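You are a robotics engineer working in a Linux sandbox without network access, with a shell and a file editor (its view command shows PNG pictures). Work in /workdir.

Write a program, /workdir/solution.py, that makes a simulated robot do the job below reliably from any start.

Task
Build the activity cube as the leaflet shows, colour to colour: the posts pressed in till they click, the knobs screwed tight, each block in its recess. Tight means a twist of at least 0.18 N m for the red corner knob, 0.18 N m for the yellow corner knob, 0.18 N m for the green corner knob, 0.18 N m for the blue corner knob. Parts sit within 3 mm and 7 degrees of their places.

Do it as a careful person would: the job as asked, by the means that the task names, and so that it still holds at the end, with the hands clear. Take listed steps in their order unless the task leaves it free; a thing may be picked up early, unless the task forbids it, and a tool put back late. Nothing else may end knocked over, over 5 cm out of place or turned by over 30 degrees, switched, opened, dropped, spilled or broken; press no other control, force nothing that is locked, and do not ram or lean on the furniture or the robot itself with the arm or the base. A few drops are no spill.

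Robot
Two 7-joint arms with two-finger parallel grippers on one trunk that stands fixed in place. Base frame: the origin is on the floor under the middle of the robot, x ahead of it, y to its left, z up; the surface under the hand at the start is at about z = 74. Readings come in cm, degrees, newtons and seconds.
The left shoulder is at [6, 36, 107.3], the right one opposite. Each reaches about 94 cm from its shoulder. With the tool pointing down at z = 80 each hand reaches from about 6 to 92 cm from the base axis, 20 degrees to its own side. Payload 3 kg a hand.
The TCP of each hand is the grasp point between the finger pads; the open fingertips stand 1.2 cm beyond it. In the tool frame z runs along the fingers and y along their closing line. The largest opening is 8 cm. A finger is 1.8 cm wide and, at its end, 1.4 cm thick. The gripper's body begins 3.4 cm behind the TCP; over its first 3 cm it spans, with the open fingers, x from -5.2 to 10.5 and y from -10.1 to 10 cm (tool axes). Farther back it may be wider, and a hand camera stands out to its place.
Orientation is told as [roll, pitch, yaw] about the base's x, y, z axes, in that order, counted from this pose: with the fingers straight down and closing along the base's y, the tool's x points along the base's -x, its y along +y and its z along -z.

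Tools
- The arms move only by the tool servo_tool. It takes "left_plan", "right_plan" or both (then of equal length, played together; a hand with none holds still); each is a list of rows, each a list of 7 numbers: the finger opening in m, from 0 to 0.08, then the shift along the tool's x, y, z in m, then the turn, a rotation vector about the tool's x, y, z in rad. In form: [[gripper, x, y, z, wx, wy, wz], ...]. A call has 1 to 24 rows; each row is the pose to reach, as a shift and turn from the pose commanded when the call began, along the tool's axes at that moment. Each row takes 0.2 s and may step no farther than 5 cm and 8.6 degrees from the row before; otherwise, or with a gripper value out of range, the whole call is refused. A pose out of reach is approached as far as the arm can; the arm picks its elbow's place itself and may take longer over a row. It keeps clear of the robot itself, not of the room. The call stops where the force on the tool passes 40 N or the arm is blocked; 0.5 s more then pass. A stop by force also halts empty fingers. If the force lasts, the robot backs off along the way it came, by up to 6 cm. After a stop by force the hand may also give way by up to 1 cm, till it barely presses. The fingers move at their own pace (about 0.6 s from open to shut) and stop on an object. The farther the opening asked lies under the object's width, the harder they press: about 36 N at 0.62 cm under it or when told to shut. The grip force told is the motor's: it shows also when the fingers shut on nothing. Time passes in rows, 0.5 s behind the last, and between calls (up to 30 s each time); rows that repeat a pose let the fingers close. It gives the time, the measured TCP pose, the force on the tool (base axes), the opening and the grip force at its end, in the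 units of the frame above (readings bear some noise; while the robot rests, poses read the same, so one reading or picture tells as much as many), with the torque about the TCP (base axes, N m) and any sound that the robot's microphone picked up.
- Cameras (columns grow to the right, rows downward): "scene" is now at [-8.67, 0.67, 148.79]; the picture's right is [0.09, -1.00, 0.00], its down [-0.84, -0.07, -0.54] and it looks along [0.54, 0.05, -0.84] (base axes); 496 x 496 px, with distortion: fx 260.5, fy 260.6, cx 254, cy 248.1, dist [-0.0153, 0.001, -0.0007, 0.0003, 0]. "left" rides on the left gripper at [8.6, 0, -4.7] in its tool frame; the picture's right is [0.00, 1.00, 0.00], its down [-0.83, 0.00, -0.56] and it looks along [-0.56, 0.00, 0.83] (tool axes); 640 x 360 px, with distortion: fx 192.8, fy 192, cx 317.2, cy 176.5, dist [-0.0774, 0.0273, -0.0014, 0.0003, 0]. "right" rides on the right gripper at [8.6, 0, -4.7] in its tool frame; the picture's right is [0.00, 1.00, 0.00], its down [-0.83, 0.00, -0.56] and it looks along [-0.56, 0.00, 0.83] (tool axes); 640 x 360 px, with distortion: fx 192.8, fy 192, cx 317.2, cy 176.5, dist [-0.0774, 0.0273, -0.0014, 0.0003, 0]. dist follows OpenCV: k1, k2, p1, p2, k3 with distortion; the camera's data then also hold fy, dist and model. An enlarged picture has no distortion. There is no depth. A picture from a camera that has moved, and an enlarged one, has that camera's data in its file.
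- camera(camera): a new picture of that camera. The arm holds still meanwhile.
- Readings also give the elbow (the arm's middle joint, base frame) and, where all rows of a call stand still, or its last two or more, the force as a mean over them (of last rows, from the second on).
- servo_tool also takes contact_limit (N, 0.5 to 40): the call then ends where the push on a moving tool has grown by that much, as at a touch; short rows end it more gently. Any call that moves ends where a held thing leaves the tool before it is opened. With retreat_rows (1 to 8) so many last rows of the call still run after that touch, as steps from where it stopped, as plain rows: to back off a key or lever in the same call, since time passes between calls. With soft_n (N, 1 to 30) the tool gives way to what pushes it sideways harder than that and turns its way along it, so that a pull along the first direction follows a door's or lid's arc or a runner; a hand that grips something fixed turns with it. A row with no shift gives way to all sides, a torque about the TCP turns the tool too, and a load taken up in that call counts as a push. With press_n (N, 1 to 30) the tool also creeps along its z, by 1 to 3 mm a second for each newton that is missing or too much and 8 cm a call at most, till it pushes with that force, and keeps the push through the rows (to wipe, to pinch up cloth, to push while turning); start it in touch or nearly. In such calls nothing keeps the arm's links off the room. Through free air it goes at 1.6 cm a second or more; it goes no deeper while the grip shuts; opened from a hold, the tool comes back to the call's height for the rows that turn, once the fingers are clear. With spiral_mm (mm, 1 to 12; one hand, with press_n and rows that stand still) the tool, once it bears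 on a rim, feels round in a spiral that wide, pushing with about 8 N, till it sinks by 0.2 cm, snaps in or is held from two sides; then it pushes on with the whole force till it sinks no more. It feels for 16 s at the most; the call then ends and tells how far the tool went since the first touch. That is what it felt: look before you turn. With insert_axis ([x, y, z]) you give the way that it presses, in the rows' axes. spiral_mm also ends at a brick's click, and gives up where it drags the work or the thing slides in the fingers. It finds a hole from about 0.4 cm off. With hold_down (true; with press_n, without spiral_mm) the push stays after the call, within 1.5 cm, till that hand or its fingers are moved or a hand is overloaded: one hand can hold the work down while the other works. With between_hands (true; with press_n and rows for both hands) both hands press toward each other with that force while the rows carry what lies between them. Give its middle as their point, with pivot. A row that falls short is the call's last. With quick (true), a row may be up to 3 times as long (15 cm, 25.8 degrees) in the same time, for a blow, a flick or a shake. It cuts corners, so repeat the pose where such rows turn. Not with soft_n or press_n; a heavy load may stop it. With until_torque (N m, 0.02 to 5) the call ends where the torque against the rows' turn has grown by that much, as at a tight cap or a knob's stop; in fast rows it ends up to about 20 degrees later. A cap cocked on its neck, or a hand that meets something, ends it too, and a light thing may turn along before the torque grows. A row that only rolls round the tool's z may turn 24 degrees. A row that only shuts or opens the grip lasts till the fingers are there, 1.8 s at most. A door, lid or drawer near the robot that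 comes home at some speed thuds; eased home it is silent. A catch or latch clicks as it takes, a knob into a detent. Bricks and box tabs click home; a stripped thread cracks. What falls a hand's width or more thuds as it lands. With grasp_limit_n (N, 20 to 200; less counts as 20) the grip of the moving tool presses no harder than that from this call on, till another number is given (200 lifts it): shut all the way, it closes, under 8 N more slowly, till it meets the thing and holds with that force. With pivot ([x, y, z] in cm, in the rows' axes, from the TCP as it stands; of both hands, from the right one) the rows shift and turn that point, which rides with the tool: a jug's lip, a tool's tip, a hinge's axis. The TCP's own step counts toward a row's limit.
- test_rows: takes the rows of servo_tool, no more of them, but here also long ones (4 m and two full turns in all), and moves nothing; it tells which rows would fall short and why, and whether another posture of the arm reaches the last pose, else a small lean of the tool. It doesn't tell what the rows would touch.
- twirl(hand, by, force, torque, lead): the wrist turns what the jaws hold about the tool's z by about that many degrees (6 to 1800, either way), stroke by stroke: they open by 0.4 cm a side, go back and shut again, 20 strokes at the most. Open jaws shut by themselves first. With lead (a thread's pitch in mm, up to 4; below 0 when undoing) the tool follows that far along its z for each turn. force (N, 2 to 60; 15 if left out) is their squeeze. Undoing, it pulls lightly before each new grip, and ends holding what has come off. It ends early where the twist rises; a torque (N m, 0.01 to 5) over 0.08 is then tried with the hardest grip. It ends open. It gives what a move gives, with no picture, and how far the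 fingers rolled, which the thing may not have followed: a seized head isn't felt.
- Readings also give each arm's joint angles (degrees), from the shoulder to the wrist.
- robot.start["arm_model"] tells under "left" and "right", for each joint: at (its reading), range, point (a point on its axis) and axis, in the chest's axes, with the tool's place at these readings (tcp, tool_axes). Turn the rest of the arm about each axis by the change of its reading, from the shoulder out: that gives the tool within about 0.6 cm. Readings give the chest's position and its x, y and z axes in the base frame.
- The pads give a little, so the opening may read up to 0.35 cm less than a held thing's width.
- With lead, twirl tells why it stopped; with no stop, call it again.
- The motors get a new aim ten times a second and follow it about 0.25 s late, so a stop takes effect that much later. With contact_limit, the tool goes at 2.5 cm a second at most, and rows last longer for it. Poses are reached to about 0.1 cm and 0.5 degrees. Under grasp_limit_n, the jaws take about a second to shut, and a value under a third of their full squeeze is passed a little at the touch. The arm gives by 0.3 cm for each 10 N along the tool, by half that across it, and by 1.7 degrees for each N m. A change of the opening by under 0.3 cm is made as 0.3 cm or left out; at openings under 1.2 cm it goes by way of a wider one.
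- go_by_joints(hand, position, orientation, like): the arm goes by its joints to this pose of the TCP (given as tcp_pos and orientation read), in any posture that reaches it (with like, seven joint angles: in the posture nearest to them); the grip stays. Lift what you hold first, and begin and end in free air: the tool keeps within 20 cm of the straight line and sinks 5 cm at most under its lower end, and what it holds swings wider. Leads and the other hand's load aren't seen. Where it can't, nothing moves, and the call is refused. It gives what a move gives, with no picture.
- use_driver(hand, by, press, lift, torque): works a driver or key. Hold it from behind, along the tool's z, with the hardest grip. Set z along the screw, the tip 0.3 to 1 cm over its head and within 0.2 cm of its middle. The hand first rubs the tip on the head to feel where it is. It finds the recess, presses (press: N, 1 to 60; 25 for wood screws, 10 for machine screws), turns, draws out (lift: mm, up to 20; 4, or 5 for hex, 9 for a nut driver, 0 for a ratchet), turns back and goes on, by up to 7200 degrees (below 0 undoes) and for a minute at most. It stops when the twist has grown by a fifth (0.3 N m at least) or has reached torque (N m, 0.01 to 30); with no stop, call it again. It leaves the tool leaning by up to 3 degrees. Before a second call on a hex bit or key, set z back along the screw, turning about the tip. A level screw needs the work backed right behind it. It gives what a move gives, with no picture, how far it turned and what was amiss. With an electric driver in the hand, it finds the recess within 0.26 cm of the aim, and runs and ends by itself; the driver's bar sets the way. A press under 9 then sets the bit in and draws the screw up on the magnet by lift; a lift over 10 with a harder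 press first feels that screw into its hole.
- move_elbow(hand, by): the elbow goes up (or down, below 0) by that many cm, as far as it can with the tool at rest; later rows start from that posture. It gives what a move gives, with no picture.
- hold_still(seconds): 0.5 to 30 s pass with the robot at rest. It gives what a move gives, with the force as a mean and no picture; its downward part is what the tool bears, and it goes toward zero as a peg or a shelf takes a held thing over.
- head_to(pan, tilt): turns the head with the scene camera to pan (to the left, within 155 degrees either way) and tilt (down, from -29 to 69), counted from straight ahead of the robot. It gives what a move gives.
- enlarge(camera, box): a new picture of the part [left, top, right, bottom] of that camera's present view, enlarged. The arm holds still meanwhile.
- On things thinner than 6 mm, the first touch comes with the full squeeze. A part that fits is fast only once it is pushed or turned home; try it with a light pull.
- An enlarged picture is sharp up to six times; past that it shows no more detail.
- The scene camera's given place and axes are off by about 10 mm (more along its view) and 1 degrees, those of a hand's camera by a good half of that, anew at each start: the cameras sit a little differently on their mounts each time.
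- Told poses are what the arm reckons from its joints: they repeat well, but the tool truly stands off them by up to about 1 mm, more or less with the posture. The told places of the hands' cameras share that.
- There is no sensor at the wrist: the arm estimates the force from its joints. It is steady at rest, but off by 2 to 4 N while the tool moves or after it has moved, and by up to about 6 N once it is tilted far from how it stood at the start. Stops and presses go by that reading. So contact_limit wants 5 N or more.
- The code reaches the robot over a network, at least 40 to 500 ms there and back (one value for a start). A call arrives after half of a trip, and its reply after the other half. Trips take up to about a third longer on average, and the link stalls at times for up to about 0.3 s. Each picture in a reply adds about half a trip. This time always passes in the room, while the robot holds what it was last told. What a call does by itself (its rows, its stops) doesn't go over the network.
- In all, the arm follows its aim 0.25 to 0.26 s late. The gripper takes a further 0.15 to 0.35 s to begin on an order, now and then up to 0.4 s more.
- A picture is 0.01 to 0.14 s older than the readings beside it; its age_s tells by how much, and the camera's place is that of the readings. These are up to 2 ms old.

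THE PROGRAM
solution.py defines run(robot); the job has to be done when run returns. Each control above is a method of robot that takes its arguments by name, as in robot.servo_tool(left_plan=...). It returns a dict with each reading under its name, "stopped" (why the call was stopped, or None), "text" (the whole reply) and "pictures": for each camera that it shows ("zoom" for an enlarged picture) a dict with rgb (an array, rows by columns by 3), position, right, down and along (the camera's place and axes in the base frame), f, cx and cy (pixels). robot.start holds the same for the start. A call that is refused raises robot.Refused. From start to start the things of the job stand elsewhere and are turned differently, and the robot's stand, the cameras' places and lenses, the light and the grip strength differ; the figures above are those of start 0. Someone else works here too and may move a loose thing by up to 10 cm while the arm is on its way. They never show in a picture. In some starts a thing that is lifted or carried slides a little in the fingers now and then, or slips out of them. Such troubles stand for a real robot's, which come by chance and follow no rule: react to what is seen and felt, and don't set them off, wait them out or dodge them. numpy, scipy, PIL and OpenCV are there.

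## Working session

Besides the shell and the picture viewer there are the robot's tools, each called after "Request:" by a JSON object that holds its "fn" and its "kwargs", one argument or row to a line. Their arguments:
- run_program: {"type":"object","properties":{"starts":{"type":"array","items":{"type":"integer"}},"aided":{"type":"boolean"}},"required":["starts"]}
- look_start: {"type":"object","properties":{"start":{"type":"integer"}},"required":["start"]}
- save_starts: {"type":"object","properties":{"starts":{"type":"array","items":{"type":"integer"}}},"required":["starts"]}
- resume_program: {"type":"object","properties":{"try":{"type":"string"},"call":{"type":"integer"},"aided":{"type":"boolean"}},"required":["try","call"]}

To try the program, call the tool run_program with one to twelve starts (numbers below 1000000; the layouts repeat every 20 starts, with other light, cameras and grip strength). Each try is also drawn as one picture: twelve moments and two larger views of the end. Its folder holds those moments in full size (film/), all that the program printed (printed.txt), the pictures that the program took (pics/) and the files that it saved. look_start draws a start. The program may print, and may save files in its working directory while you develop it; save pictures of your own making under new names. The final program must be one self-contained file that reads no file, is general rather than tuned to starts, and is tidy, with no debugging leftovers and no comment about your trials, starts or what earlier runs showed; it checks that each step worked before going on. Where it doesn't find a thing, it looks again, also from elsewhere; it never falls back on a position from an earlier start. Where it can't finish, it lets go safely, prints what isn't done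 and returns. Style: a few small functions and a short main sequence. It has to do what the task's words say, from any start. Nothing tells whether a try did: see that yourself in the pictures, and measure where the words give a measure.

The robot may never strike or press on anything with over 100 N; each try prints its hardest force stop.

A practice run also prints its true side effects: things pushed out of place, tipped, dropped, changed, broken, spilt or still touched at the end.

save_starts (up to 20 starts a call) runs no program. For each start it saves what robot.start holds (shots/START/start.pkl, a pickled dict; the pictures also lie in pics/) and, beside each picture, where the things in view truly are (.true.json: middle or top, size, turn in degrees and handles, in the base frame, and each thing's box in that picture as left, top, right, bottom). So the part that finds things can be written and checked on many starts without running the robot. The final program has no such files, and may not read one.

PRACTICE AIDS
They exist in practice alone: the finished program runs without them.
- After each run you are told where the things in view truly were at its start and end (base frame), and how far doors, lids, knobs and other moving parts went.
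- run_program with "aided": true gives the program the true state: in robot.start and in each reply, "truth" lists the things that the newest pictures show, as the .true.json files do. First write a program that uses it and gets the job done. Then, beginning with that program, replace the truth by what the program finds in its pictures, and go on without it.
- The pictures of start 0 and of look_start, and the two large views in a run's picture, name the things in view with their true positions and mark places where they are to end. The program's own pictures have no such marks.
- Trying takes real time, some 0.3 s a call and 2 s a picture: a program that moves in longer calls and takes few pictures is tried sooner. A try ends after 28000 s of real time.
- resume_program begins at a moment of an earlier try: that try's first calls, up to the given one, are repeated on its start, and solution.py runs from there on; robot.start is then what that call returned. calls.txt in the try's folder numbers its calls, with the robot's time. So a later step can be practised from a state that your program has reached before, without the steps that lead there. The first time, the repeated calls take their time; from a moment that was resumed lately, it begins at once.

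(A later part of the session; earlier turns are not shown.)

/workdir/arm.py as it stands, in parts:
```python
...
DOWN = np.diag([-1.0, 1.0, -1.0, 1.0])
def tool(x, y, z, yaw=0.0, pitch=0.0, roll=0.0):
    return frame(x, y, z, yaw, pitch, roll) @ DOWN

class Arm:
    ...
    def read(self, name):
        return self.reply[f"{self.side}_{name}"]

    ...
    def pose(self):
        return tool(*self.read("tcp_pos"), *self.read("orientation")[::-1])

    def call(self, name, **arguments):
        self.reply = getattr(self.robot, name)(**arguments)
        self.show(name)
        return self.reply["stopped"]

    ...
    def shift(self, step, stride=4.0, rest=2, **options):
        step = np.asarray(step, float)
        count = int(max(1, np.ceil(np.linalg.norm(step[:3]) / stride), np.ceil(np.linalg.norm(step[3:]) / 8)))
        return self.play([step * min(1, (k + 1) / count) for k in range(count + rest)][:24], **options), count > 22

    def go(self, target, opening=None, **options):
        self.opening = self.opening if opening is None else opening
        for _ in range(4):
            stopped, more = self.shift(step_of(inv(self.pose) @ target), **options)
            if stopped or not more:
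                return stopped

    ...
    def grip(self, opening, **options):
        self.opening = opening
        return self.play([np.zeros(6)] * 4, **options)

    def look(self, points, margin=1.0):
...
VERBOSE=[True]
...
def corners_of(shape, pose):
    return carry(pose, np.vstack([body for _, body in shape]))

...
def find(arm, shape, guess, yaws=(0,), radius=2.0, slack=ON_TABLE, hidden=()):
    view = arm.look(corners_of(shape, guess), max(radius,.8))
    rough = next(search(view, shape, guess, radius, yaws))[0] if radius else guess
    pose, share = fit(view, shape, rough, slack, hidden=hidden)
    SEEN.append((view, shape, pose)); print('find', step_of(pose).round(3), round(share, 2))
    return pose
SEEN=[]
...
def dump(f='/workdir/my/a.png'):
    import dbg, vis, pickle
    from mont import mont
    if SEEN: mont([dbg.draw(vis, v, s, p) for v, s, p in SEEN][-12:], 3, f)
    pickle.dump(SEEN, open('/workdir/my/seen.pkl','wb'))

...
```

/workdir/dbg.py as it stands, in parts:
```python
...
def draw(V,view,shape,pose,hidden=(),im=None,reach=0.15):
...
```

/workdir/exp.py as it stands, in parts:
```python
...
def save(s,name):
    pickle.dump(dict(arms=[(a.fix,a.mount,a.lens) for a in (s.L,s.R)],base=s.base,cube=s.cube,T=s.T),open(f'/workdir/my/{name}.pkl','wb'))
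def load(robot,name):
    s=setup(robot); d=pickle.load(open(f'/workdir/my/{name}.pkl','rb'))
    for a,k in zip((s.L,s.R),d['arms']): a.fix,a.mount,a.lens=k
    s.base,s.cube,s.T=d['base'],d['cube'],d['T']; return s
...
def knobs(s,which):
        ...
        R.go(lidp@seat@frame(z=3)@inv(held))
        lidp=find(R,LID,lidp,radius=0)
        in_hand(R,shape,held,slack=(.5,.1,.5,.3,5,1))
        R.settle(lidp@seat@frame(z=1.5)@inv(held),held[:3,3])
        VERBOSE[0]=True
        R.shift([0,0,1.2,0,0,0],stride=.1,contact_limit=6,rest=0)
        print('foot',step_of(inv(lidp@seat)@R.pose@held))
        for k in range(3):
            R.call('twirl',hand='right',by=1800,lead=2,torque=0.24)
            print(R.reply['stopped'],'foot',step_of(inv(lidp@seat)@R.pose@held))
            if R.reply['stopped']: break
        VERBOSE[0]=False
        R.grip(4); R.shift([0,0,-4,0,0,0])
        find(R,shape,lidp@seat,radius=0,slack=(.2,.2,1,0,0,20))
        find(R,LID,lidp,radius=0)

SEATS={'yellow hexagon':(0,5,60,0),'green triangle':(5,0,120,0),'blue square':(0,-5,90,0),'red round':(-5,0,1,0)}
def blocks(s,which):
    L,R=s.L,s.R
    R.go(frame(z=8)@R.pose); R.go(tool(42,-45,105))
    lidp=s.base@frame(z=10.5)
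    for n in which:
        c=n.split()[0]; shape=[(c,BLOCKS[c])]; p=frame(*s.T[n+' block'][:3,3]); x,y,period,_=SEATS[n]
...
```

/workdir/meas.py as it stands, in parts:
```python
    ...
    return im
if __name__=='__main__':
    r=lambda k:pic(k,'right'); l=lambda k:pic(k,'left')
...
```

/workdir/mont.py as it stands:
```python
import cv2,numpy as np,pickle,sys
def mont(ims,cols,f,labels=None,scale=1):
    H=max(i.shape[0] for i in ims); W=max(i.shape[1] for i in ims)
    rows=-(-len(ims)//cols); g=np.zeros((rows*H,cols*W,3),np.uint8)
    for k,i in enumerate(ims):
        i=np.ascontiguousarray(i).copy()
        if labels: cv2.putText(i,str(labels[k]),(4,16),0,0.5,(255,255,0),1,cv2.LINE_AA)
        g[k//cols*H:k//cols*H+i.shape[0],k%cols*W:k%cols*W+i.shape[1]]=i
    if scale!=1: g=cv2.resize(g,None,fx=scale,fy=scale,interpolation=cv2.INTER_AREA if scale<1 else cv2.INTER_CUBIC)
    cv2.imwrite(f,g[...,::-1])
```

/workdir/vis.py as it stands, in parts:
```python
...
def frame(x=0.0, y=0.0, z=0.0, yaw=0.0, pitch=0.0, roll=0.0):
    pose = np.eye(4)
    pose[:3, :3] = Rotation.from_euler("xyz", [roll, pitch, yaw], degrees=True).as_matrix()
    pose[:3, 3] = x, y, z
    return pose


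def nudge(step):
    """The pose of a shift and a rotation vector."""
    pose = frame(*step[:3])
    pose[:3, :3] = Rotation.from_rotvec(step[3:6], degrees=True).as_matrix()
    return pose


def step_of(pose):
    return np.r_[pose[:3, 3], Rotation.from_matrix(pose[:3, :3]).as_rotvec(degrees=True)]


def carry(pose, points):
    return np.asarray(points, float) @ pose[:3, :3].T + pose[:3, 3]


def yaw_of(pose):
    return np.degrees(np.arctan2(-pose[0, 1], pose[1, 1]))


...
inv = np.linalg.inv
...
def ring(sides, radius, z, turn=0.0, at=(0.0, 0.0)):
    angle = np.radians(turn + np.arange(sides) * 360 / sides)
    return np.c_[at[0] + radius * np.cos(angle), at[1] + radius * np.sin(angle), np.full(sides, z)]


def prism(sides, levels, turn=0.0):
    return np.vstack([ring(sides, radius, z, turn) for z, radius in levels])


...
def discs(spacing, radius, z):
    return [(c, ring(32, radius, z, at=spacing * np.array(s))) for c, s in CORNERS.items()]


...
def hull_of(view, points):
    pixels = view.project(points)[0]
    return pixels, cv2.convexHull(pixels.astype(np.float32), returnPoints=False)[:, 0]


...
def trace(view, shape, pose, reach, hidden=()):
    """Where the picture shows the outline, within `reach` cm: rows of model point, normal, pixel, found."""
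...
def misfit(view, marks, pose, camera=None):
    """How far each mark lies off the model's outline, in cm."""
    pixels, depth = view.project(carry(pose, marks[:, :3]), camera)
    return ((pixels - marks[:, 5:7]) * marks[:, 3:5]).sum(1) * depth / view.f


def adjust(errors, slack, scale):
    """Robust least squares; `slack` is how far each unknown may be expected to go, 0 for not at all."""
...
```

Request:
{"fn": "resume_program", "kwargs": {
  "try": "012_start1",
  "call": 272
}}

```text
start 1: the program ran to its end; ended at 693 s after 27 calls; force stops 0; side effects: none; picture: runs/014_start1/film.png
truly, at the start (base frame, cm): cube base middle [55.0, 2.1, 75.0], turned -86.0 degrees; orange sun panel middle [56.8, -20.9, 78.6], turned -90.0 degrees; purple star panel middle [44.4, -20.9, 78.6], turned -90.0 degrees; teal raindrop panel middle [63.0, -20.9, 78.6], turned -90.0 degrees; pink heart panel middle [50.6, -20.9, 78.6], turned -90.0 degrees; cube lid middle [57.9, 29.0, 76.4], turned -90.0 degrees; red round block middle [44.0, 26.2, 75.9], turned -90.0 degrees; blue square block middle [44.0, 37.8, 75.9], turned -90.0 degrees; green triangle block middle [43.7, 32.5, 75.9], turned -60.0 degrees; yellow hexagon block middle [43.9, 20.4, 75.9], turned -90.0 degrees; red corner post middle [50.6, -31.4, 80.4], turned -90.0 degrees; red corner knob middle [56.8, -37.2, 75.4], turned -135.0 degrees; yellow corner post middle [63.0, -31.4, 80.4], turned -90.0 degrees; yellow corner knob middle [44.4, -37.2, 75.4], turned -135.0 degrees; green corner post middle [44.4, -31.4, 80.4], turned -90.0 degrees; green corner knob middle [63.0, -37.2, 75.4], turned -135.0 degrees
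truly, at the end (base frame, cm): cube base middle [55.0, 2.0, 75.0], turned -85.0 degrees; orange sun panel middle [48.2, 1.4, 80.2], turned -85.0 degrees; purple star panel middle [47.1, -20.3, 78.6], turned -92.0 degrees; teal raindrop panel middle [65.7, -20.8, 78.6], turned -92.0 degrees; pink heart panel middle [53.3, -20.3, 78.6], turned -92.0 degrees; cube lid middle [54.9, 2.1, 86.5], turned -85.0 degrees; red round block middle [44.0, 26.2, 75.9], turned -90.0 degrees; blue square block middle [44.0, 37.8, 75.9], turned -90.0 degrees; green triangle block middle [43.7, 32.5, 75.9], turned -60.0 degrees; yellow hexagon block middle [43.9, 20.4, 75.9], turned -90.0 degrees; red corner post middle [47.7, 8.3, 80.9], turned -85.0 degrees; red corner knob middle [47.7, 8.3, 86.9], turned 133.0 degrees; yellow corner post middle [48.8, -5.3, 80.9], turned -85.0 degrees; yellow corner knob middle [46.3, -36.6, 75.4], turned -137.0 degrees; green corner post middle [62.3, -4.2, 80.9], turned -85.0 degrees; green corner knob middle [65.0, -37.0, 75.4], turned -137.0 degrees
find [ 58.789 -36.832  74.4     0.      0.      0.25 ] 0.93
find [ 58.776 -36.765  74.4     0.      0.     -0.782] 0.8
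servo_tool 502.5 [58.76, -36.75, 75.91] [0.2, -0.1, 89.1] F [-2.4, -0.5, 3.5] T [0.06, -0.13, -0.13] w 4.0 0.0  
servo_tool 504.5 [58.76, -36.75, 75.91] [0.2, -0.1, 89.1] F [-2.4, -0.4, 3.7] T [0.04, -0.14, -0.12] w 2.6 37.9  
servo_tool 506.6 [58.81, -36.74, 78.94] [0.2, -0.1, 89.1] F [-1.4, -0.9, 0.6] T [0.04, -0.04, -0.07] w 2.6 37.6  
held [ 0.064 -0.057  0.099 -0.002 -0.157 -0.371] 0.83
find [55.157  1.88  84.5    0.     0.     4.258] 0.63
find [55.186  1.892 84.5    0.     0.     4.278] 0.82
held [ 0.065 -0.056  0.094  0.019  0.757 -0.038] 0.76
servo_tool 521.2 [47.93, 8.19, 88.2] [-0.1, -0.1, 4.2] F [-2.1, -0.1, 0.4] T [-0.03, -0.14, -0.04] w 2.6 38.1 stopped in row 9 (right hand): TOUCH; the  
foot [ 0.002  0.019  0.77  -0.001 -0.3    0.039]
twirl 586.5 [47.77, 8.3, 87.97] [-0.4, 0.4, -86.2] F [-0.8, -0.6, 1.1] T [0.12, -0.12, -0.03] w 4.13 0.1  ['fingers rolled: 990.0', 'strokes: 7']
None foot [ -0.172  -0.148   0.54   -0.865  -0.074 -90.357]
twirl 650.8 [47.73, 8.32, 87.68] [-0.1, 0.9, -86.8] F [1.6, -0.5, 1.2] T [0.0, 0.23, -0.12] w 4.13 0.1  ['fingers rolled: 900.0', 'strokes: 6']
None foot [ -0.208  -0.178   0.251  -1.018   0.562 -90.956]
twirl 688.2 [47.7, 8.22, 87.61] [0.6, -0.3, 24.7] F [0.4, 1.2, 0.5] T [0.05, 0.1, 0.0] w 4.13 0.1 the twist at the wrist rose to the torque asked for ['fingers rolled: 268.0', 'strokes: 4']
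the twist at the wrist rose to the torque asked for foot [-0.06  -0.2    0.18   0.127  0.431 20.541]
find [ 46.388   7.549  87.346   0.      0.    -88.53 ] 0.53
find [54.913  1.984 84.5    0.     0.     4.945] 0.8
TIME 691.3
```

```bash
cd /workdir
cp my/seen.pkl my/seen_knob2.pkl
python - <<'E'
s=open('exp.py').read()
s=s.replace("lead=2,torque=0.24)","lead=1.25,torque=0.2)")
s=s.replace('''            if R.reply['stopped']: break
        VERBOSE[0]=False
        R.grip(4); R.shift([0,0,-4,0,0,0])
        find(R,shape,lidp@seat,radius=0,slack=(.2,.2,1,0,0,20))
        find(R,LID,lidp,radius=0)
''','''            if R.reply['stopped']: break
        VERBOSE[0]=False
        for tq in (0.25,0.3,0.4,0.5,0.7,1.0):
            at=R.pose; R.opening=4.1; R.shift([0,0,-2,0,0,0]); R.go(tool(*R.pose[:3,3],0))
            R.look(corners_of(shape,lidp@seat),1)
            k=lidp@seat
            v=R.look(corners_of(shape,k),1); q=max((fit(v,shape,k@frame(yaw=a),(.2,.2,.1,0,0,20),.3,) for a in (0,15,30)),key=lambda t:t[1]); SEEN.append((v,shape,q[0])); print('knob',step_of(inv(k)@q[0]),q[1])
            lidp=find(R,LID,lidp,radius=0)
            R.go(tool(*R.pose[:3,3],yaw_of(at))); R.go(at)
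            R.call('twirl',hand='right',by=120,lead=1.25,torque=tq); print('   asked',tq)
        R.opening=4.1; R.shift([0,0,-4,0,0,0]); find(R,LID,lidp,radius=0)
''')
open('exp.py','w').write(s)
E
```

```text
(no output)
```

Request:
{"fn": "resume_program", "kwargs": {
  "try": "012_start1",
  "call": 272
}}

```text
start 1: the program ran to its end; ended at 890 s after 75 calls; force stops 0; side effects: none; picture: runs/015_start1/film.png
truly, at the start (base frame, cm): cube base middle [55.0, 2.1, 75.0], turned -86.0 degrees; orange sun panel middle [56.8, -20.9, 78.6], turned -90.0 degrees; purple star panel middle [44.4, -20.9, 78.6], turned -90.0 degrees; teal raindrop panel middle [63.0, -20.9, 78.6], turned -90.0 degrees; pink heart panel middle [50.6, -20.9, 78.6], turned -90.0 degrees; cube lid middle [57.9, 29.0, 76.4], turned -90.0 degrees; red round block middle [44.0, 26.2, 75.9], turned -90.0 degrees; blue square block middle [44.0, 37.8, 75.9], turned -90.0 degrees; green triangle block middle [43.7, 32.5, 75.9], turned -60.0 degrees; yellow hexagon block middle [43.9, 20.4, 75.9], turned -90.0 degrees; red corner post middle [50.6, -31.4, 80.4], turned -90.0 degrees; red corner knob middle [56.8, -37.2, 75.4], turned -135.0 degrees; yellow corner post middle [63.0, -31.4, 80.4], turned -90.0 degrees; yellow corner knob middle [44.4, -37.2, 75.4], turned -135.0 degrees; green corner post middle [44.4, -31.4, 80.4], turned -90.0 degrees; green corner knob middle [63.0, -37.2, 75.4], turned -135.0 degrees
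truly, at the end (base frame, cm): cube base middle [55.0, 1.9, 75.0], turned -85.0 degrees; orange sun panel middle [48.2, 1.3, 80.2], turned -85.0 degrees; purple star panel middle [47.1, -20.3, 78.6], turned -92.0 degrees; teal raindrop panel middle [65.7, -20.8, 78.6], turned -92.0 degrees; pink heart panel middle [53.3, -20.3, 78.6], turned -92.0 degrees; cube lid middle [54.9, 1.9, 86.5], turned -85.0 degrees; red round block middle [44.0, 26.2, 75.9], turned -90.0 degrees; blue square block middle [44.0, 37.8, 75.9], turned -90.0 degrees; green triangle block middle [43.7, 32.5, 75.9], turned -60.0 degrees; yellow hexagon block middle [43.9, 20.4, 75.9], turned -90.0 degrees; red corner post middle [47.6, 8.1, 80.9], turned -85.0 degrees; red corner knob middle [47.6, 8.1, 86.9], turned 135.0 degrees; yellow corner post middle [48.8, -5.4, 80.9], turned -85.0 degrees; yellow corner knob middle [46.3, -36.6, 75.4], turned -137.0 degrees; green corner post middle [62.3, -4.2, 80.9], turned -85.0 degrees; green corner knob middle [65.0, -37.0, 75.4], turned -137.0 degrees
7.81] [-0.2, 0.8, -86.4] F [0.7, 0.4, 0.7] T [-0.06, 0.04, -0.01] w 4.13 0.1  ['fingers rolled: 990.0', 'strokes: 7']
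None foot [  0.045  -0.189   0.37   -0.787   0.003 -90.857]
twirl 654.7 [47.66, 8.17, 87.47] [-0.2, 1.0, -86.7] F [-1.9, 2.2, 2.7] T [-0.1, -0.08, -0.04] w 4.11 0.0  ['fingers rolled: 900.0', 'strokes: 6']
None foot [  0.029  -0.198   0.029  -0.944   0.164 -91.156]
twirl 691.5 [47.61, 8.08, 87.48] [0.9, 0.4, 30.1] F [1.2, -0.1, 2.5] T [0.13, 0.18, -0.08] w 4.06 0.2 the twist at the wrist rose to the torque asked for ['fingers rolled: 286.0', 'strokes: 4']
the twist at the wrist rose to the torque asked for foot [ 0.039 -0.236  0.04  -0.235  0.567 25.633]
knob [ 0.149 -0.377  0.226  0.     0.    -1.801] 0.5454545454545454
find [54.884  1.821 84.5    0.     0.     5.165] 0.63
twirl 713.1 [47.6, 8.11, 87.58] [0.6, 0.4, 25.9] F [-1.7, -0.4, 1.1] T [0.1, -0.08, -0.05] w 4.03 0.1 the twist at the wrist rose to the torque asked for ['fingers rolled: 2.0', 'strokes: 2']
   asked 0.25
knob [-0.035 -0.013  0.239  0.     0.    -3.8  ] 0.5414012738853503
find [54.878  1.81  84.5    0.     0.     5.15 ] 0.63
twirl 748.3 [47.6, 8.04, 87.6] [0.2, 0.6, 25.9] F [-1.1, 1.9, 1.4] T [-0.13, 0.0, -0.07] w 4.03 0.0 the twist at the wrist rose to the torque asked for ['fingers rolled: 120.0', 'strokes: 4']
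   asked 0.3
knob [-0.023 -0.007  0.231  0.     0.    40.216] 0.5308641975308642
find [54.889  1.805 84.5    0.     0.     5.193] 0.64
twirl 775.8 [47.6, 8.13, 87.63] [0.3, 1.1, 26.2] F [0.3, 0.4, 0.1] T [-0.03, 0.16, -0.03] w 3.95 0.1  ['fingers rolled: 120.0', 'strokes: 3']
   asked 0.4
knob [-0.031 -0.041  0.219  0.     0.    -4.999] 0.53125
find [54.853  1.816 84.5    0.     0.     5.269] 0.69
twirl 818.2 [47.59, 8.12, 87.6] [0.1, 0.4, 25.7] F [-1.3, 1.5, 3.2] T [-0.15, 0.07, -0.18] w 4.0 0.1  ['fingers rolled: 120.0', 'strokes: 5']
   asked 0.5
knob [-0.058 -0.009  0.227  0.     0.    -4.779] 0.5283018867924528
find [54.832  1.845 84.5    0.     0.     5.203] 0.69
twirl 853.8 [47.47, 8.03, 87.65] [-0.1, 0.6, 25.6] F [-1.2, -1.5, 2.4] T [0.16, 0.02, -0.03] w 4.03 0.2  ['fingers rolled: 120.0', 'strokes: 4']
   asked 0.7
knob [ 0.005  0.014  0.228  0.     0.    -4.444] 0.5345911949685535
find [54.837  1.802 84.5    0.     0.     5.117] 0.65
twirl 888.1 [47.59, 8.07, 87.61] [0.0, 0.9, 25.7] F [1.2, 1.0, 2.3] T [-0.08, 0.17, -0.19] w 4.03 0.1  ['fingers rolled: 120.0', 'strokes: 4']
   asked 1.0
find [54.855  1.829 84.5    0.     0.     5.212] 0.77
TIME 889.5
```

```bash
cd /workdir
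cp my/seen.pkl my/seen_knob3.pkl
cat > solution.py <<'E'
import sys; sys.path.insert(0,'/workdir')
from exp import *
def run(robot):
    s=load(robot,'lid'); VERBOSE[0]=False
    try:
        s.base=frame(55.28,2.15,74,4.4)
        blocks(s,list(SEATS)); print('TIME',s.R.reply['time_s'])
    finally: dump()
E
```

```text
(no output)
```

Request:
{"fn": "resume_program", "kwargs": {
  "try": "012_start1",
  "call": 272
}}

```text
start 1: the program ran to its end; ended at 653 s after 105 calls; force stops 0; side effects: none; picture: runs/016_start1/film.png
truly, at the start (base frame, cm): cube base middle [55.0, 2.1, 75.0], turned -86.0 degrees; orange sun panel middle [56.8, -20.9, 78.6], turned -90.0 degrees; purple star panel middle [44.4, -20.9, 78.6], turned -90.0 degrees; teal raindrop panel middle [63.0, -20.9, 78.6], turned -90.0 degrees; pink heart panel middle [50.6, -20.9, 78.6], turned -90.0 degrees; cube lid middle [57.9, 29.0, 76.4], turned -90.0 degrees; red round block middle [44.0, 26.2, 75.9], turned -90.0 degrees; blue square block middle [44.0, 37.8, 75.9], turned -90.0 degrees; green triangle block middle [43.7, 32.5, 75.9], turned -60.0 degrees; yellow hexagon block middle [43.9, 20.4, 75.9], turned -90.0 degrees; red corner post middle [50.6, -31.4, 80.4], turned -90.0 degrees; red corner knob middle [56.8, -37.2, 75.4], turned -135.0 degrees; yellow corner post middle [63.0, -31.4, 80.4], turned -90.0 degrees; yellow corner knob middle [44.4, -37.2, 75.4], turned -135.0 degrees; green corner post middle [44.4, -31.4, 80.4], turned -90.0 degrees; green corner knob middle [63.0, -37.2, 75.4], turned -135.0 degrees
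truly, at the end (base frame, cm): cube base middle [55.0, 2.1, 75.0], turned -86.0 degrees; orange sun panel middle [48.2, 1.6, 80.2], turned -85.0 degrees; purple star panel middle [47.1, -20.3, 78.6], turned -92.0 degrees; teal raindrop panel middle [65.7, -20.8, 78.6], turned -92.0 degrees; pink heart panel middle [53.3, -20.3, 78.6], turned -92.0 degrees; cube lid middle [55.2, 2.1, 86.5], turned -86.0 degrees; red round block middle [50.2, 1.7, 86.6], turned -33.0 degrees; blue square block middle [55.6, -2.9, 86.6], turned 4.0 degrees; green triangle block middle [59.9, 2.9, 87.2], turned -57.0 degrees; yellow hexagon block middle [54.8, 7.1, 86.6], turned -83.0 degrees; red corner post middle [47.8, 8.3, 80.9], turned -86.0 degrees; red corner knob middle [58.8, -36.9, 75.4], turned -137.0 degrees; yellow corner post middle [48.8, -5.2, 80.9], turned -85.0 degrees; yellow corner knob middle [46.3, -36.6, 75.4], turned -137.0 degrees; green corner post middle [62.3, -4.2, 80.9], turned -86.0 degrees; green corner knob middle [65.0, -37.0, 75.4], turned -137.0 degrees
, 1.7] T [0.03, 0.2, 0.31] w 3.07 37.6  
servo_tool 551.4 [44.19, 32.06, 79.98] [-0.1, 0.1, -90.0] F [1.5, -0.9, -0.8] T [0.15, 0.2, -0.28] w 3.07 38.6  
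held [ 0.534 -0.172 -0.104  0.658  0.229  2.447] 0.95
find [55.356  2.125 84.5    0.     0.     4.442] 0.72
find [55.391  2.13  84.5    0.     0.     4.385] 0.62
held [ 0.01  -0.002  0.024  0.495 -1.538 -0.554] 0.92
servo_tool 565.4 [60.87, 2.87, 88.51] [-0.4, 2.0, -87.7] F [0.1, 0.0, 1.7] T [-0.07, -0.06, 0.05] w 3.07 38.0 stopped in row 9 (left hand): TOUCH; the c 
foot [-0.011  0.003 -0.069 -0.     0.216 -0.362]
find [  60.441    2.798   85.987   -0.      -0.    -117.249] 0.46
find [44.234 37.878 74.4    0.     0.    89.848] 0.79
find [ 44.218  37.888  74.4     0.      0.    -89.917] 0.8
servo_tool 588.4 [44.21, 37.87, 77.06] [0.0, -0.2, -89.9] F [0.1, 0.2, 1.8] T [-0.08, 0.24, 0.03] w 4.37 0.1  
servo_tool 590.4 [44.21, 37.87, 77.06] [0.0, -0.2, -89.9] F [0.2, 0.3, 2.0] T [-0.1, 0.24, 0.03] w 2.63 37.4  
servo_tool 592.4 [44.18, 37.94, 80.0] [0.0, -0.2, -89.8] F [0.1, -0.4, -0.8] T [0.0, -0.1, -0.05] w 2.63 37.7  
held [ 0.234 -0.02   0.013 -0.248  3.517 -1.175] 0.93
find [55.281  2.162 84.5    0.     0.     4.383] 0.83
find [55.292  2.154 84.5    0.     0.     4.355] 0.77
held [-0.059  0.048  0.027  0.359  0.659  1.567] 0.93
servo_tool 611.4 [55.38, -2.9, 87.8] [-0.1, -4.1, 4.1] F [0.5, -0.6, 1.7] T [0.16, 0.05, 0.28] w 2.63 38.2 stopped in row 15 (left hand): TOUCH; the  
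foot [ 0.042 -0.015 -0.72   0.055  0.276  0.105]
find [55.792 -2.837 85.04   0.     0.     4.371] 0.75
find [44.118 26.323 74.4    0.     0.    -2.537] 1.0
find [ 44.132  26.311  74.4     0.      0.    -89.596] 0.85
servo_tool 630.7 [44.12, 26.32, 77.0] [-0.1, -0.2, -89.3] F [0.6, -0.3, 1.2] T [0.04, 0.31, -0.14] w 4.42 0.1  
servo_tool 632.7 [44.12, 26.31, 76.99] [-0.1, -0.2, -89.3] F [0.7, -0.3, 0.6] T [0.07, 0.24, -0.14] w 2.86 37.9  
servo_tool 634.8 [44.05, 26.37, 79.96] [-0.2, -0.2, -89.3] F [-0.3, 0.0, -1.2] T [-0.02, 0.05, -0.2] w 2.86 37.8  
held [ 0.193 -0.044  0.105 -2.451  1.164  2.368] 0.69
find [55.272  2.202 84.5    0.     0.     4.358] 0.72
find [55.272  2.167 84.5    0.     0.     4.242] 0.74
held [-0.073  0.038  0.032  1.302  1.217  0.105] 0.8
servo_tool 649.1 [50.08, 1.85, 88.09] [0.9, -2.4, -32.4] F [-0.3, -0.4, 1.6] T [-0.04, 0.22, 0.16] w 2.86 37.9 stopped in row 10 (left hand): TOUCH; the  
foot [ 0.02  -0.019 -0.286 -0.204  0.198 -0.484]
find [ 50.192   1.969  85.226   0.      0.    -33.932] 0.67
TIME 490.9
```

```bash
cd /workdir && cp my/seen.pkl my/seen_blocks.pkl; head -22 runs/016_start1/printed.txt | cut -c1-170; cat > my/v1.py <<'E'
import sys; sys.path.insert(0,'/workdir')
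import pickle,dbg,vis
from arm import *
from mont import mont
S=pickle.load(open('my/seen_blocks.pkl','rb')); print(len(S))
mont([dbg.draw(vis,*S[i]) for i in (0,1,2,7,8,9,11,12,13,19,26,27)],3,'my/a.png',scale=.8)
E
python my/v1.py
```

```text
find [44.065 20.497 74.4    0.     0.    -0.227] 1.0
find [ 44.097  20.491  74.4     0.      0.    -60.356] 0.77
servo_tool 509.4 [44.14, 20.48, 76.98] [0.4, -0.2, -60.4] F [0.4, -1.0, 2.2] T [0.18, 0.07, 0.07] w 4.5 0.0  
servo_tool 511.5 [44.14, 20.48, 76.98] [0.4, -0.2, -60.4] F [0.5, -0.9, 2.4] T [0.18, 0.07, 0.06] w 2.81 37.7  
servo_tool 513.5 [44.09, 20.47, 80.03] [0.4, -0.2, -60.4] F [0.2, -0.9, -0.8] T [0.16, -0.04, 0.03] w 2.81 37.9  
held [ 0.21   0.062 -0.018  0.397  0.892 -0.285] 1.0
find [55.354  2.14  84.5    0.     0.     4.48 ] 0.77
find [55.346  2.153 84.5    0.     0.     4.467] 0.82
held [-0.034  0.     0.016 -0.173  0.775 -0.486] 1.0
servo_tool 526.6 [54.89, 7.33, 88.47] [0.0, -1.7, -54.8] F [0.6, -2.9, 2.6] T [0.17, -0.02, -0.04] w 2.81 37.9 stopped in row 8 (left hand): TOUCH; the c 
foot [ 0.017  0.068 -0.026 -0.17   0.166  0.001]
find [ 54.925   7.245  85.152   0.      0.    -53.453] 0.69
find [44.143 32.094 74.4    0.     0.    -0.229] 0.73
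find [  44.167   32.065   74.4     -0.      -0.    -120.163] 0.74
servo_tool 547.2 [44.23, 32.1, 76.97] [-0.1, 0.1, -90.0] F [0.2, -0.7, 1.7] T [0.03, 0.15, 0.32] w 4.42 0.1  
servo_tool 549.3 [44.23, 32.1, 76.99] [-0.1, 0.1, -90.0] F [0.5, -0.7, 1.7] T [0.03, 0.2, 0.31] w 3.07 37.6  
servo_tool 551.4 [44.19, 32.06, 79.98] [-0.1, 0.1, -90.0] F [1.5, -0.9, -0.8] T [0.15, 0.2, -0.28] w 3.07 38.6  
held [ 0.534 -0.172 -0.104  0.658  0.229  2.447] 0.95
find [55.356  2.125 84.5    0.     0.     4.442] 0.72
find [55.391  2.13  84.5    0.     0.     4.385] 0.62
held [ 0.01  -0.002  0.024  0.495 -1.538 -0.554] 0.92
servo_tool 565.4 [60.87, 2.87, 88.51] [-0.4, 2.0, -87.7] F [0.1, 0.0, 1.7] T [-0.07, -0.06, 0.05] w 3.07 38.0 stopped in row 9 (left hand): TOUCH; the c 
28
```

View /workdir/my/a.png

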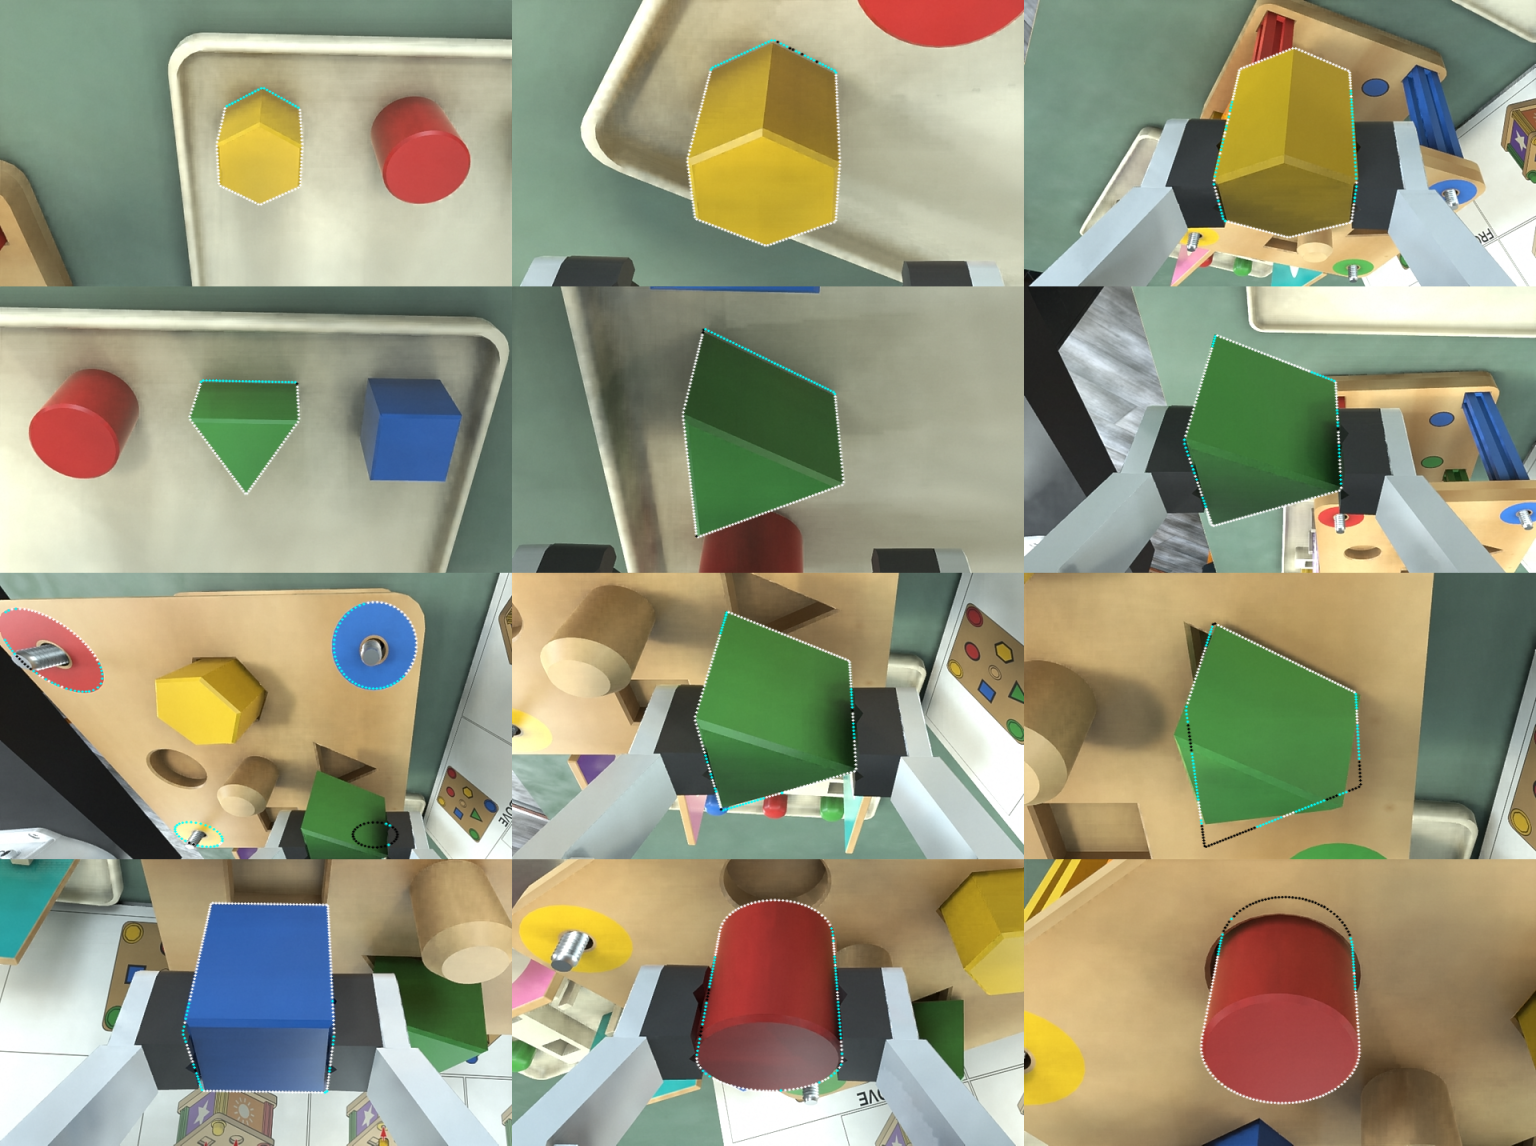

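```bash
cd /workdir
cat > my/bundle.py <<'E'
import sys; sys.path.insert(0,'/workdir')
import pickle,dbg,vis
from arm import *
from mont import mont
np.set_printoptions(suppress=True,precision=3,linewidth=200)
def bundle(make,par0,pslack,obs,rounds=4):
    """obs: list of groups (views,pose,slack)"""
    par=np.array(par0,float); poses=[o[1] for o in obs]; n=len(par)
    for r in range(rounds):
        M=[]
        for (views,_,sl),P in zip(obs,poses):
            for v in views:
                sh=make(par); m=trace(v,sh,P,.15 if r<2 else .08); m=m[m[:,7]>0]
                # express points as convex combos: finite-difference of model by nearest edge
                allp=np.vstack([b for _,b in sh]); J=np.stack([(np.vstack([b for _,b in make(par+1e-3*np.eye(n)[k])])-allp)/1e-3 for k in range(n)],-1)
                E=[];off=0
                for c,b in sh:
                    if c:
                        o=hull_of(v,carry(P,b))[1]; E+= [(off+a,off+bb) for a,bb in zip(o,np.roll(o,-1))]
                    off+=len(b)
                E=np.array(E); A=allp[E[:,0]]; D=allp[E[:,1]]-A
                t=(((m[:,None,:3]-A)*D).sum(-1)/((D*D).sum(-1)+1e-12)).clip(0,1); d=np.linalg.norm(A+t[...,None]*D-m[:,None,:3],axis=-1); e=d.argmin(1); t=t[np.arange(len(m)),e]
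                Jm=J[E[e,0]]*(1-t)[:,None,None]+J[E[e,1]]*t[:,None,None]
                M.append((v,m,Jm,[id(o[0]) for o in obs].index(id(views))))
        def err(s,split=False):
            out=[]
            for v,m,Jm,g in M:
                mm=m.copy(); mm[:,:3]+=Jm@s[:n]; out.append(misfit(v,mm,poses[g]@nudge(s[n+6*g:n+6*g+6])))
            return out if split else np.concatenate(out)
        s=adjust(err,np.r_[pslack,np.concatenate([o[2] for o in obs])],0.02)
        res=[np.median(np.abs(e)) for e in err(s,True)]
        par=par+s[:n]; poses=[P@nudge(s[n+6*g:n+6*g+6]) for g,P in enumerate(poses)]
    return par,poses,np.array(res)
if __name__=='__main__':
    S=pickle.load(open('my/seen_blocks.pkl','rb'))
    for k,(c,n,turn,r) in enumerate((('yellow',6,0,1.66),('green',3,0,2.08),('blue',4,45,1.91),('red',32,0,1.45))):
        f=1/np.cos(np.pi/n)
        make=lambda p:[(c,prism(n,[(0,p[0]-p[3]*f),(p[3],p[0]),(p[1]-p[2],p[0]),(p[1],p[0]-p[2]*f)],turn))]
        T=S[7*k:7*k+7]
        P=T[1][2]; P0=P
        obs=[([T[0][0],T[1][0]],P,(1,1,.1,0,0,5)),([T[2][0]],T[2][2],(.5,.5,.5,0.3,0.3,5)),([T[5][0]],T[5][2],(.5,.5,.5,0.3,0.3,5))]
        for g in (1,2):
            v=obs[g][0][0]; Q=obs[g][1].copy(); G=frame(z=2.6,yaw={'green':30}.get(c,0))@DOWN; Q[:3,:3]=(v.tool@inv(G))[:3,:3]; obs[g]=(obs[g][0],Q,obs[g][2])
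        par,poses,res=bundle(make,(r,3,.08,.05),(.1,.1,.1,.1),obs)
        print(c,par,'flats',2*par[0]/f,res,step_of(poses[0]),[step_of(G@inv(obs[g][0][0].tool)@poses[g]) for g in (1,2)])
    print('lid')
    make=lambda p:discs(p[0],p[1],1.42)
    for name,idx in (('seen_blocks',(3,4,10,11,17,18,24,25)),('seen_knob',(3,4,7)),('seen_knob2',(3,4))):
        S=pickle.load(open(f'my/{name}.pkl','rb'))
        par,poses,res=bundle(make,(6.8,1.7),(.1,.1),[([S[i][0] for i in idx],S[idx[0]][2],(1,1,.3,0,0,5))])
        print(par,res,step_of(poses[0]))
E
python my/bundle.py; python - <<'E'
import json,glob
for t in json.load(open(glob.glob('/workdir/shots/1/pics/*scene*.true.json')[0])): print(t if isinstance(t,str) else (t['name'],t.get('size')))
E
```

```text
yellow [1.668 2.99  0.113 0.101] flats 2.8884683648082854 [0.015 0.004 0.002 0.003] [ 44.091  20.492  74.437   0.      0.    -60.453] [array([ 0.072,  0.024,  0.048, -0.106,  0.049,  0.079]), array([ 0.075,  0.021,  0.048, -0.095,  0.031, -0.145])]
green [2.086 2.996 0.098 0.107] flats 2.085517394020236 [0.012 0.005 0.003 0.004] [  44.165   32.078   74.438   -0.      -0.    -120.329] [array([ 0.435, -0.307,  0.01 ,  0.105,  0.079,  0.629]), array([ 0.421, -0.319,  0.021,  0.109, -0.114,  0.314])]
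blue [1.904 2.949 0.129 0.054] flats 2.6928592359485792 [0.006 0.004 0.003 0.002] [ 44.205  37.871  74.464  -0.     -0.    -90.356] [array([ 0.199,  0.029, -0.002, -0.01 ,  0.111,  0.343]), array([0.173, 0.041, 0.013, 0.053, 0.167, 0.454])]
red [1.494 2.954 0.089 0.092] flats 2.974116099634438 [0.006 0.003 0.003 0.006] [ 44.126  26.324  74.434   0.      0.    -88.135] [array([ 0.159,  0.024,  0.13 , -0.306,  0.003,  2.363]), array([ 0.161,  0.034,  0.129, -0.001, -0.215, -1.073])]
lid
[6.781 1.738] [0.033 0.022 0.041 0.04  0.01  0.006 0.042 0.031] [55.31   2.16  84.492  0.     0.     4.333]
[6.829 1.753] [0.005 0.007 0.005] [55.186  1.882 84.466  0.     0.     4.3  ]
[6.775 1.741] [0.004 0.003] [55.122  1.944 84.569  0.     0.     4.294]
time_s
things
```

```bash
cd /workdir
python - <<'E'
import json,glob,numpy as np
from vis import *
for k in range(20):
    T={t['name']:t for t in json.load(open(glob.glob(f'/workdir/shots/{k}/pics/*scene*.true.json')[0]))['things']}
    b=T['cube base']; B=frame(*b['centre'][:2],74,b['yaw']+90); c=carry(B,[6.8,6.8,0])
    d=np.hypot(c[0]-6,c[1]+36); push=max(0,c[0]-6-np.sqrt(77.5**2-(c[1]+36)**2))
    B2=frame(-push)@B; h=T.get('yellow hexagon block'); 
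    q=np.abs(carry(inv(B2),h['centre'])[:2])-8.8 if h else None
    print(k,b['centre'][:2],b['yaw']+90,round(d,1),'push',round(push,1),'hex gap',h and round(np.hypot(*q.clip(0)),1), h and carry(inv(B2),h['centre'])[:2].round(1))
E
python - <<'E'
import cv2
from mont import mont
ims=[cv2.imread(f)[...,::-1] for f in ['runs/016_start1/film/'+x for x in sorted(__import__('os').listdir('runs/016_start1/film'))[2:12:3]]]
print(ims[0].shape)
mont([cv2.resize(i[90:240,70:260],None,fx=2.6,fy=2.6,interpolation=cv2.INTER_CUBIC) for i in ims],2,'my/a.png')
E
```

```text
0 [44.6, 6.8] 0.0 67.2 push 0 hex gap 9.8 [-11.6  18.2]
1 [55.0, 2.1] 4.0 71.5 push 0 hex gap 10.3 [-9.8 19. ]
2 [55.4, 7.8] 0.0 75.6 push 0 hex gap 9.3 [-11.3  17.8]
3 [62.2, 3.8] -1.0 78.4 push 1.1 hex gap 8.9 [-10.6  17.5]
4 [59.0, -2.8] 0.0 71.9 push 0 hex gap 12.9 [-12.   21.3]
5 [59.0, 11.3] 0.0 80.6 push 4.3 hex gap 9.0 [-7.1 17.8]
6 [59.5, 0.6] 6.0 74.1 push 0 hex gap 10.3 [-9.9 19. ]
7 [60.6, 3.3] 24.0 75.5 push 0 hex gap 12.6 [-1.3 21.4]
8 [62.4, 8.0] -5.0 81.1 push 4.7 hex gap 9.2 [-9. 18.]
9 [65.7, 5.2] 0.0 82.0 push 5.7 hex gap 8.3 [-5.5 17.1]
10 [62.5, 0.7] 0.0 76.8 push 0 hex gap 9.4 [-11.4  17.8]
11 [66.1, 5.0] -1.0 82.2 push 5.9 hex gap 8.2 [-5.8 17. ]
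12 [51.9, -2.8] 0.0 66.2 push 0 hex gap 9.4 [-11.4  17.8]
13 [61.5, 8.9] -6.0 81.0 push 4.6 hex gap 8.1 [-7.7 16.9]
14 [59.0, 4.2] 0.0 76.1 push 0 hex gap 9.5 [-11.4  17.9]
15 [59.0, 11.3] 0.0 80.6 push 4.3 hex gap 9.0 [-7.1 17.8]
16 [62.1, 1.2] -3.0 76.8 push 0 hex gap 8.5 [-11.9  16.7]
17 [62.5, 7.8] 0.0 81.0 push 4.6 hex gap 9.4 [-7.4 18.2]
18 [59.0, 4.3] 0.0 76.1 push 0 hex gap 9.4 [-11.4  17.8]
19 [59.0, 4.3] 0.0 76.1 push 0 hex gap 9.4 [-11.4  17.8]
(400, 640, 3)
```

View /workdir/my/a.png

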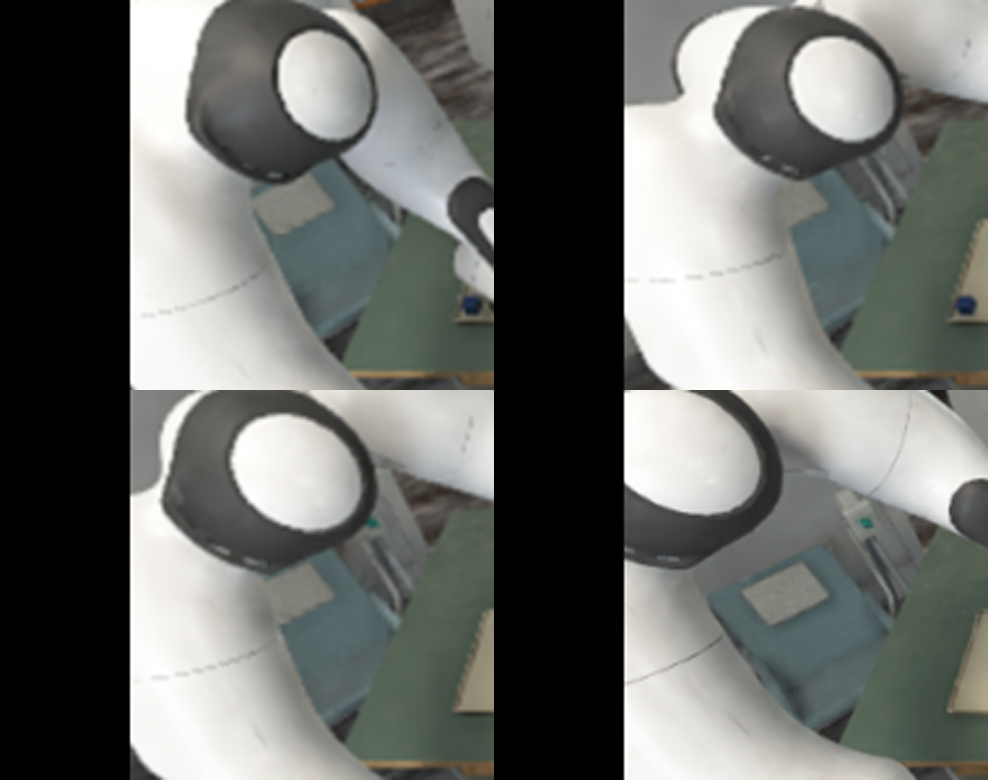

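```bash
cd /workdir && cat > my/v2.py <<'E'
import sys; sys.path.insert(0,'/workdir'); sys.path.insert(0,'/workdir/my')
from bundle import *
A=pickle.load(open('my/seen_knob.pkl','rb')); B=pickle.load(open('my/seen_knob2.pkl','rb')); C=pickle.load(open('my/seen_knob3.pkl','rb'))
ims=[]
for c,obs in (('blue',[([A[0][0],A[1][0]],A[1][2],(1,1,.03,0,0,5))]),('red',[([B[0][0],B[1][0]],B[1][2],(1,1,.03,0,0,5)),([C[10][0]],frame(z=-.23)@C[10][2],(1,1,.03,0,0,5))])):
    make=lambda p:[(c,prism(8,[(0,p[0]-p[5]),(p[5],p[0]),(p[1],p[0]),(p[2],p[3]),(2.0,p[4])],22.5))]
    par,poses,res=bundle(make,(1.41,1.4,1.8,1.2,.7,.08),(.05,.2,.1,.2,.3,.1),obs,6)
    print(par,res,[step_of(p) for p in poses])
    for o,P in zip(obs,poses): ims+=[dbg.draw(vis,v,make(par),P) for v in o[0]]
def slab2(half,r,zs): return np.vstack([ring(16,r,z,at=(half-r)*np.array(s)) for s in CORNERS.values() for z in zs])
S=pickle.load(open('my/seen_blocks.pkl','rb'))
make=lambda p:discs(6.8,p[0],1.42)+[('wood',slab2(p[1],p[2],(0,1.38)))]
for i in (3,4,10,17,18,24):
    par,poses,res=bundle(make,(1.745,8.8,1.2),(.02,.1,.3),[([S[i][0]],S[i][2],(1,1,.3,0,0,5))]); print(par,res,step_of(poses[0]))
    if i in (4,10,17,24): ims.append(dbg.draw(vis,S[i][0],make(par),poses[0]))
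mont(ims,3,'my/a.png',scale=.8)
E
python my/v2.py
```

```text
[1.354 1.571 1.841 1.189 0.7   0.234] [0.009 0.006] [array([ 52.512, -36.842,  74.421,   0.   ,   0.   ,  -1.081])]
[1.359 1.519 1.839 1.179 0.7   0.214] [0.012 0.007 0.008] [array([ 58.765, -36.956,  74.394,   0.   ,   0.   ,  -0.815]), array([ 47.55 ,   7.996,  85.945,   0.   ,   0.   , -44.381])]
[1.742 8.813 1.241] [0.007] [55.367  2.094 84.462  0.     0.     4.396]
[1.744 8.818 1.243] [0.009] [55.358  2.086 84.439  0.     0.     4.38 ]
[1.747 8.819 1.22 ] [0.013] [55.336  2.083 84.445  0.     0.     4.392]
[1.743 8.811 1.225] [0.005] [55.325  2.187 84.46   0.     0.     4.382]
[1.742 8.808 1.204] [0.006] [55.336  2.178 84.482  0.     0.     4.346]
[1.745 8.815 1.242] [0.006] [55.338  2.192 84.389  0.     0.     4.372]
```

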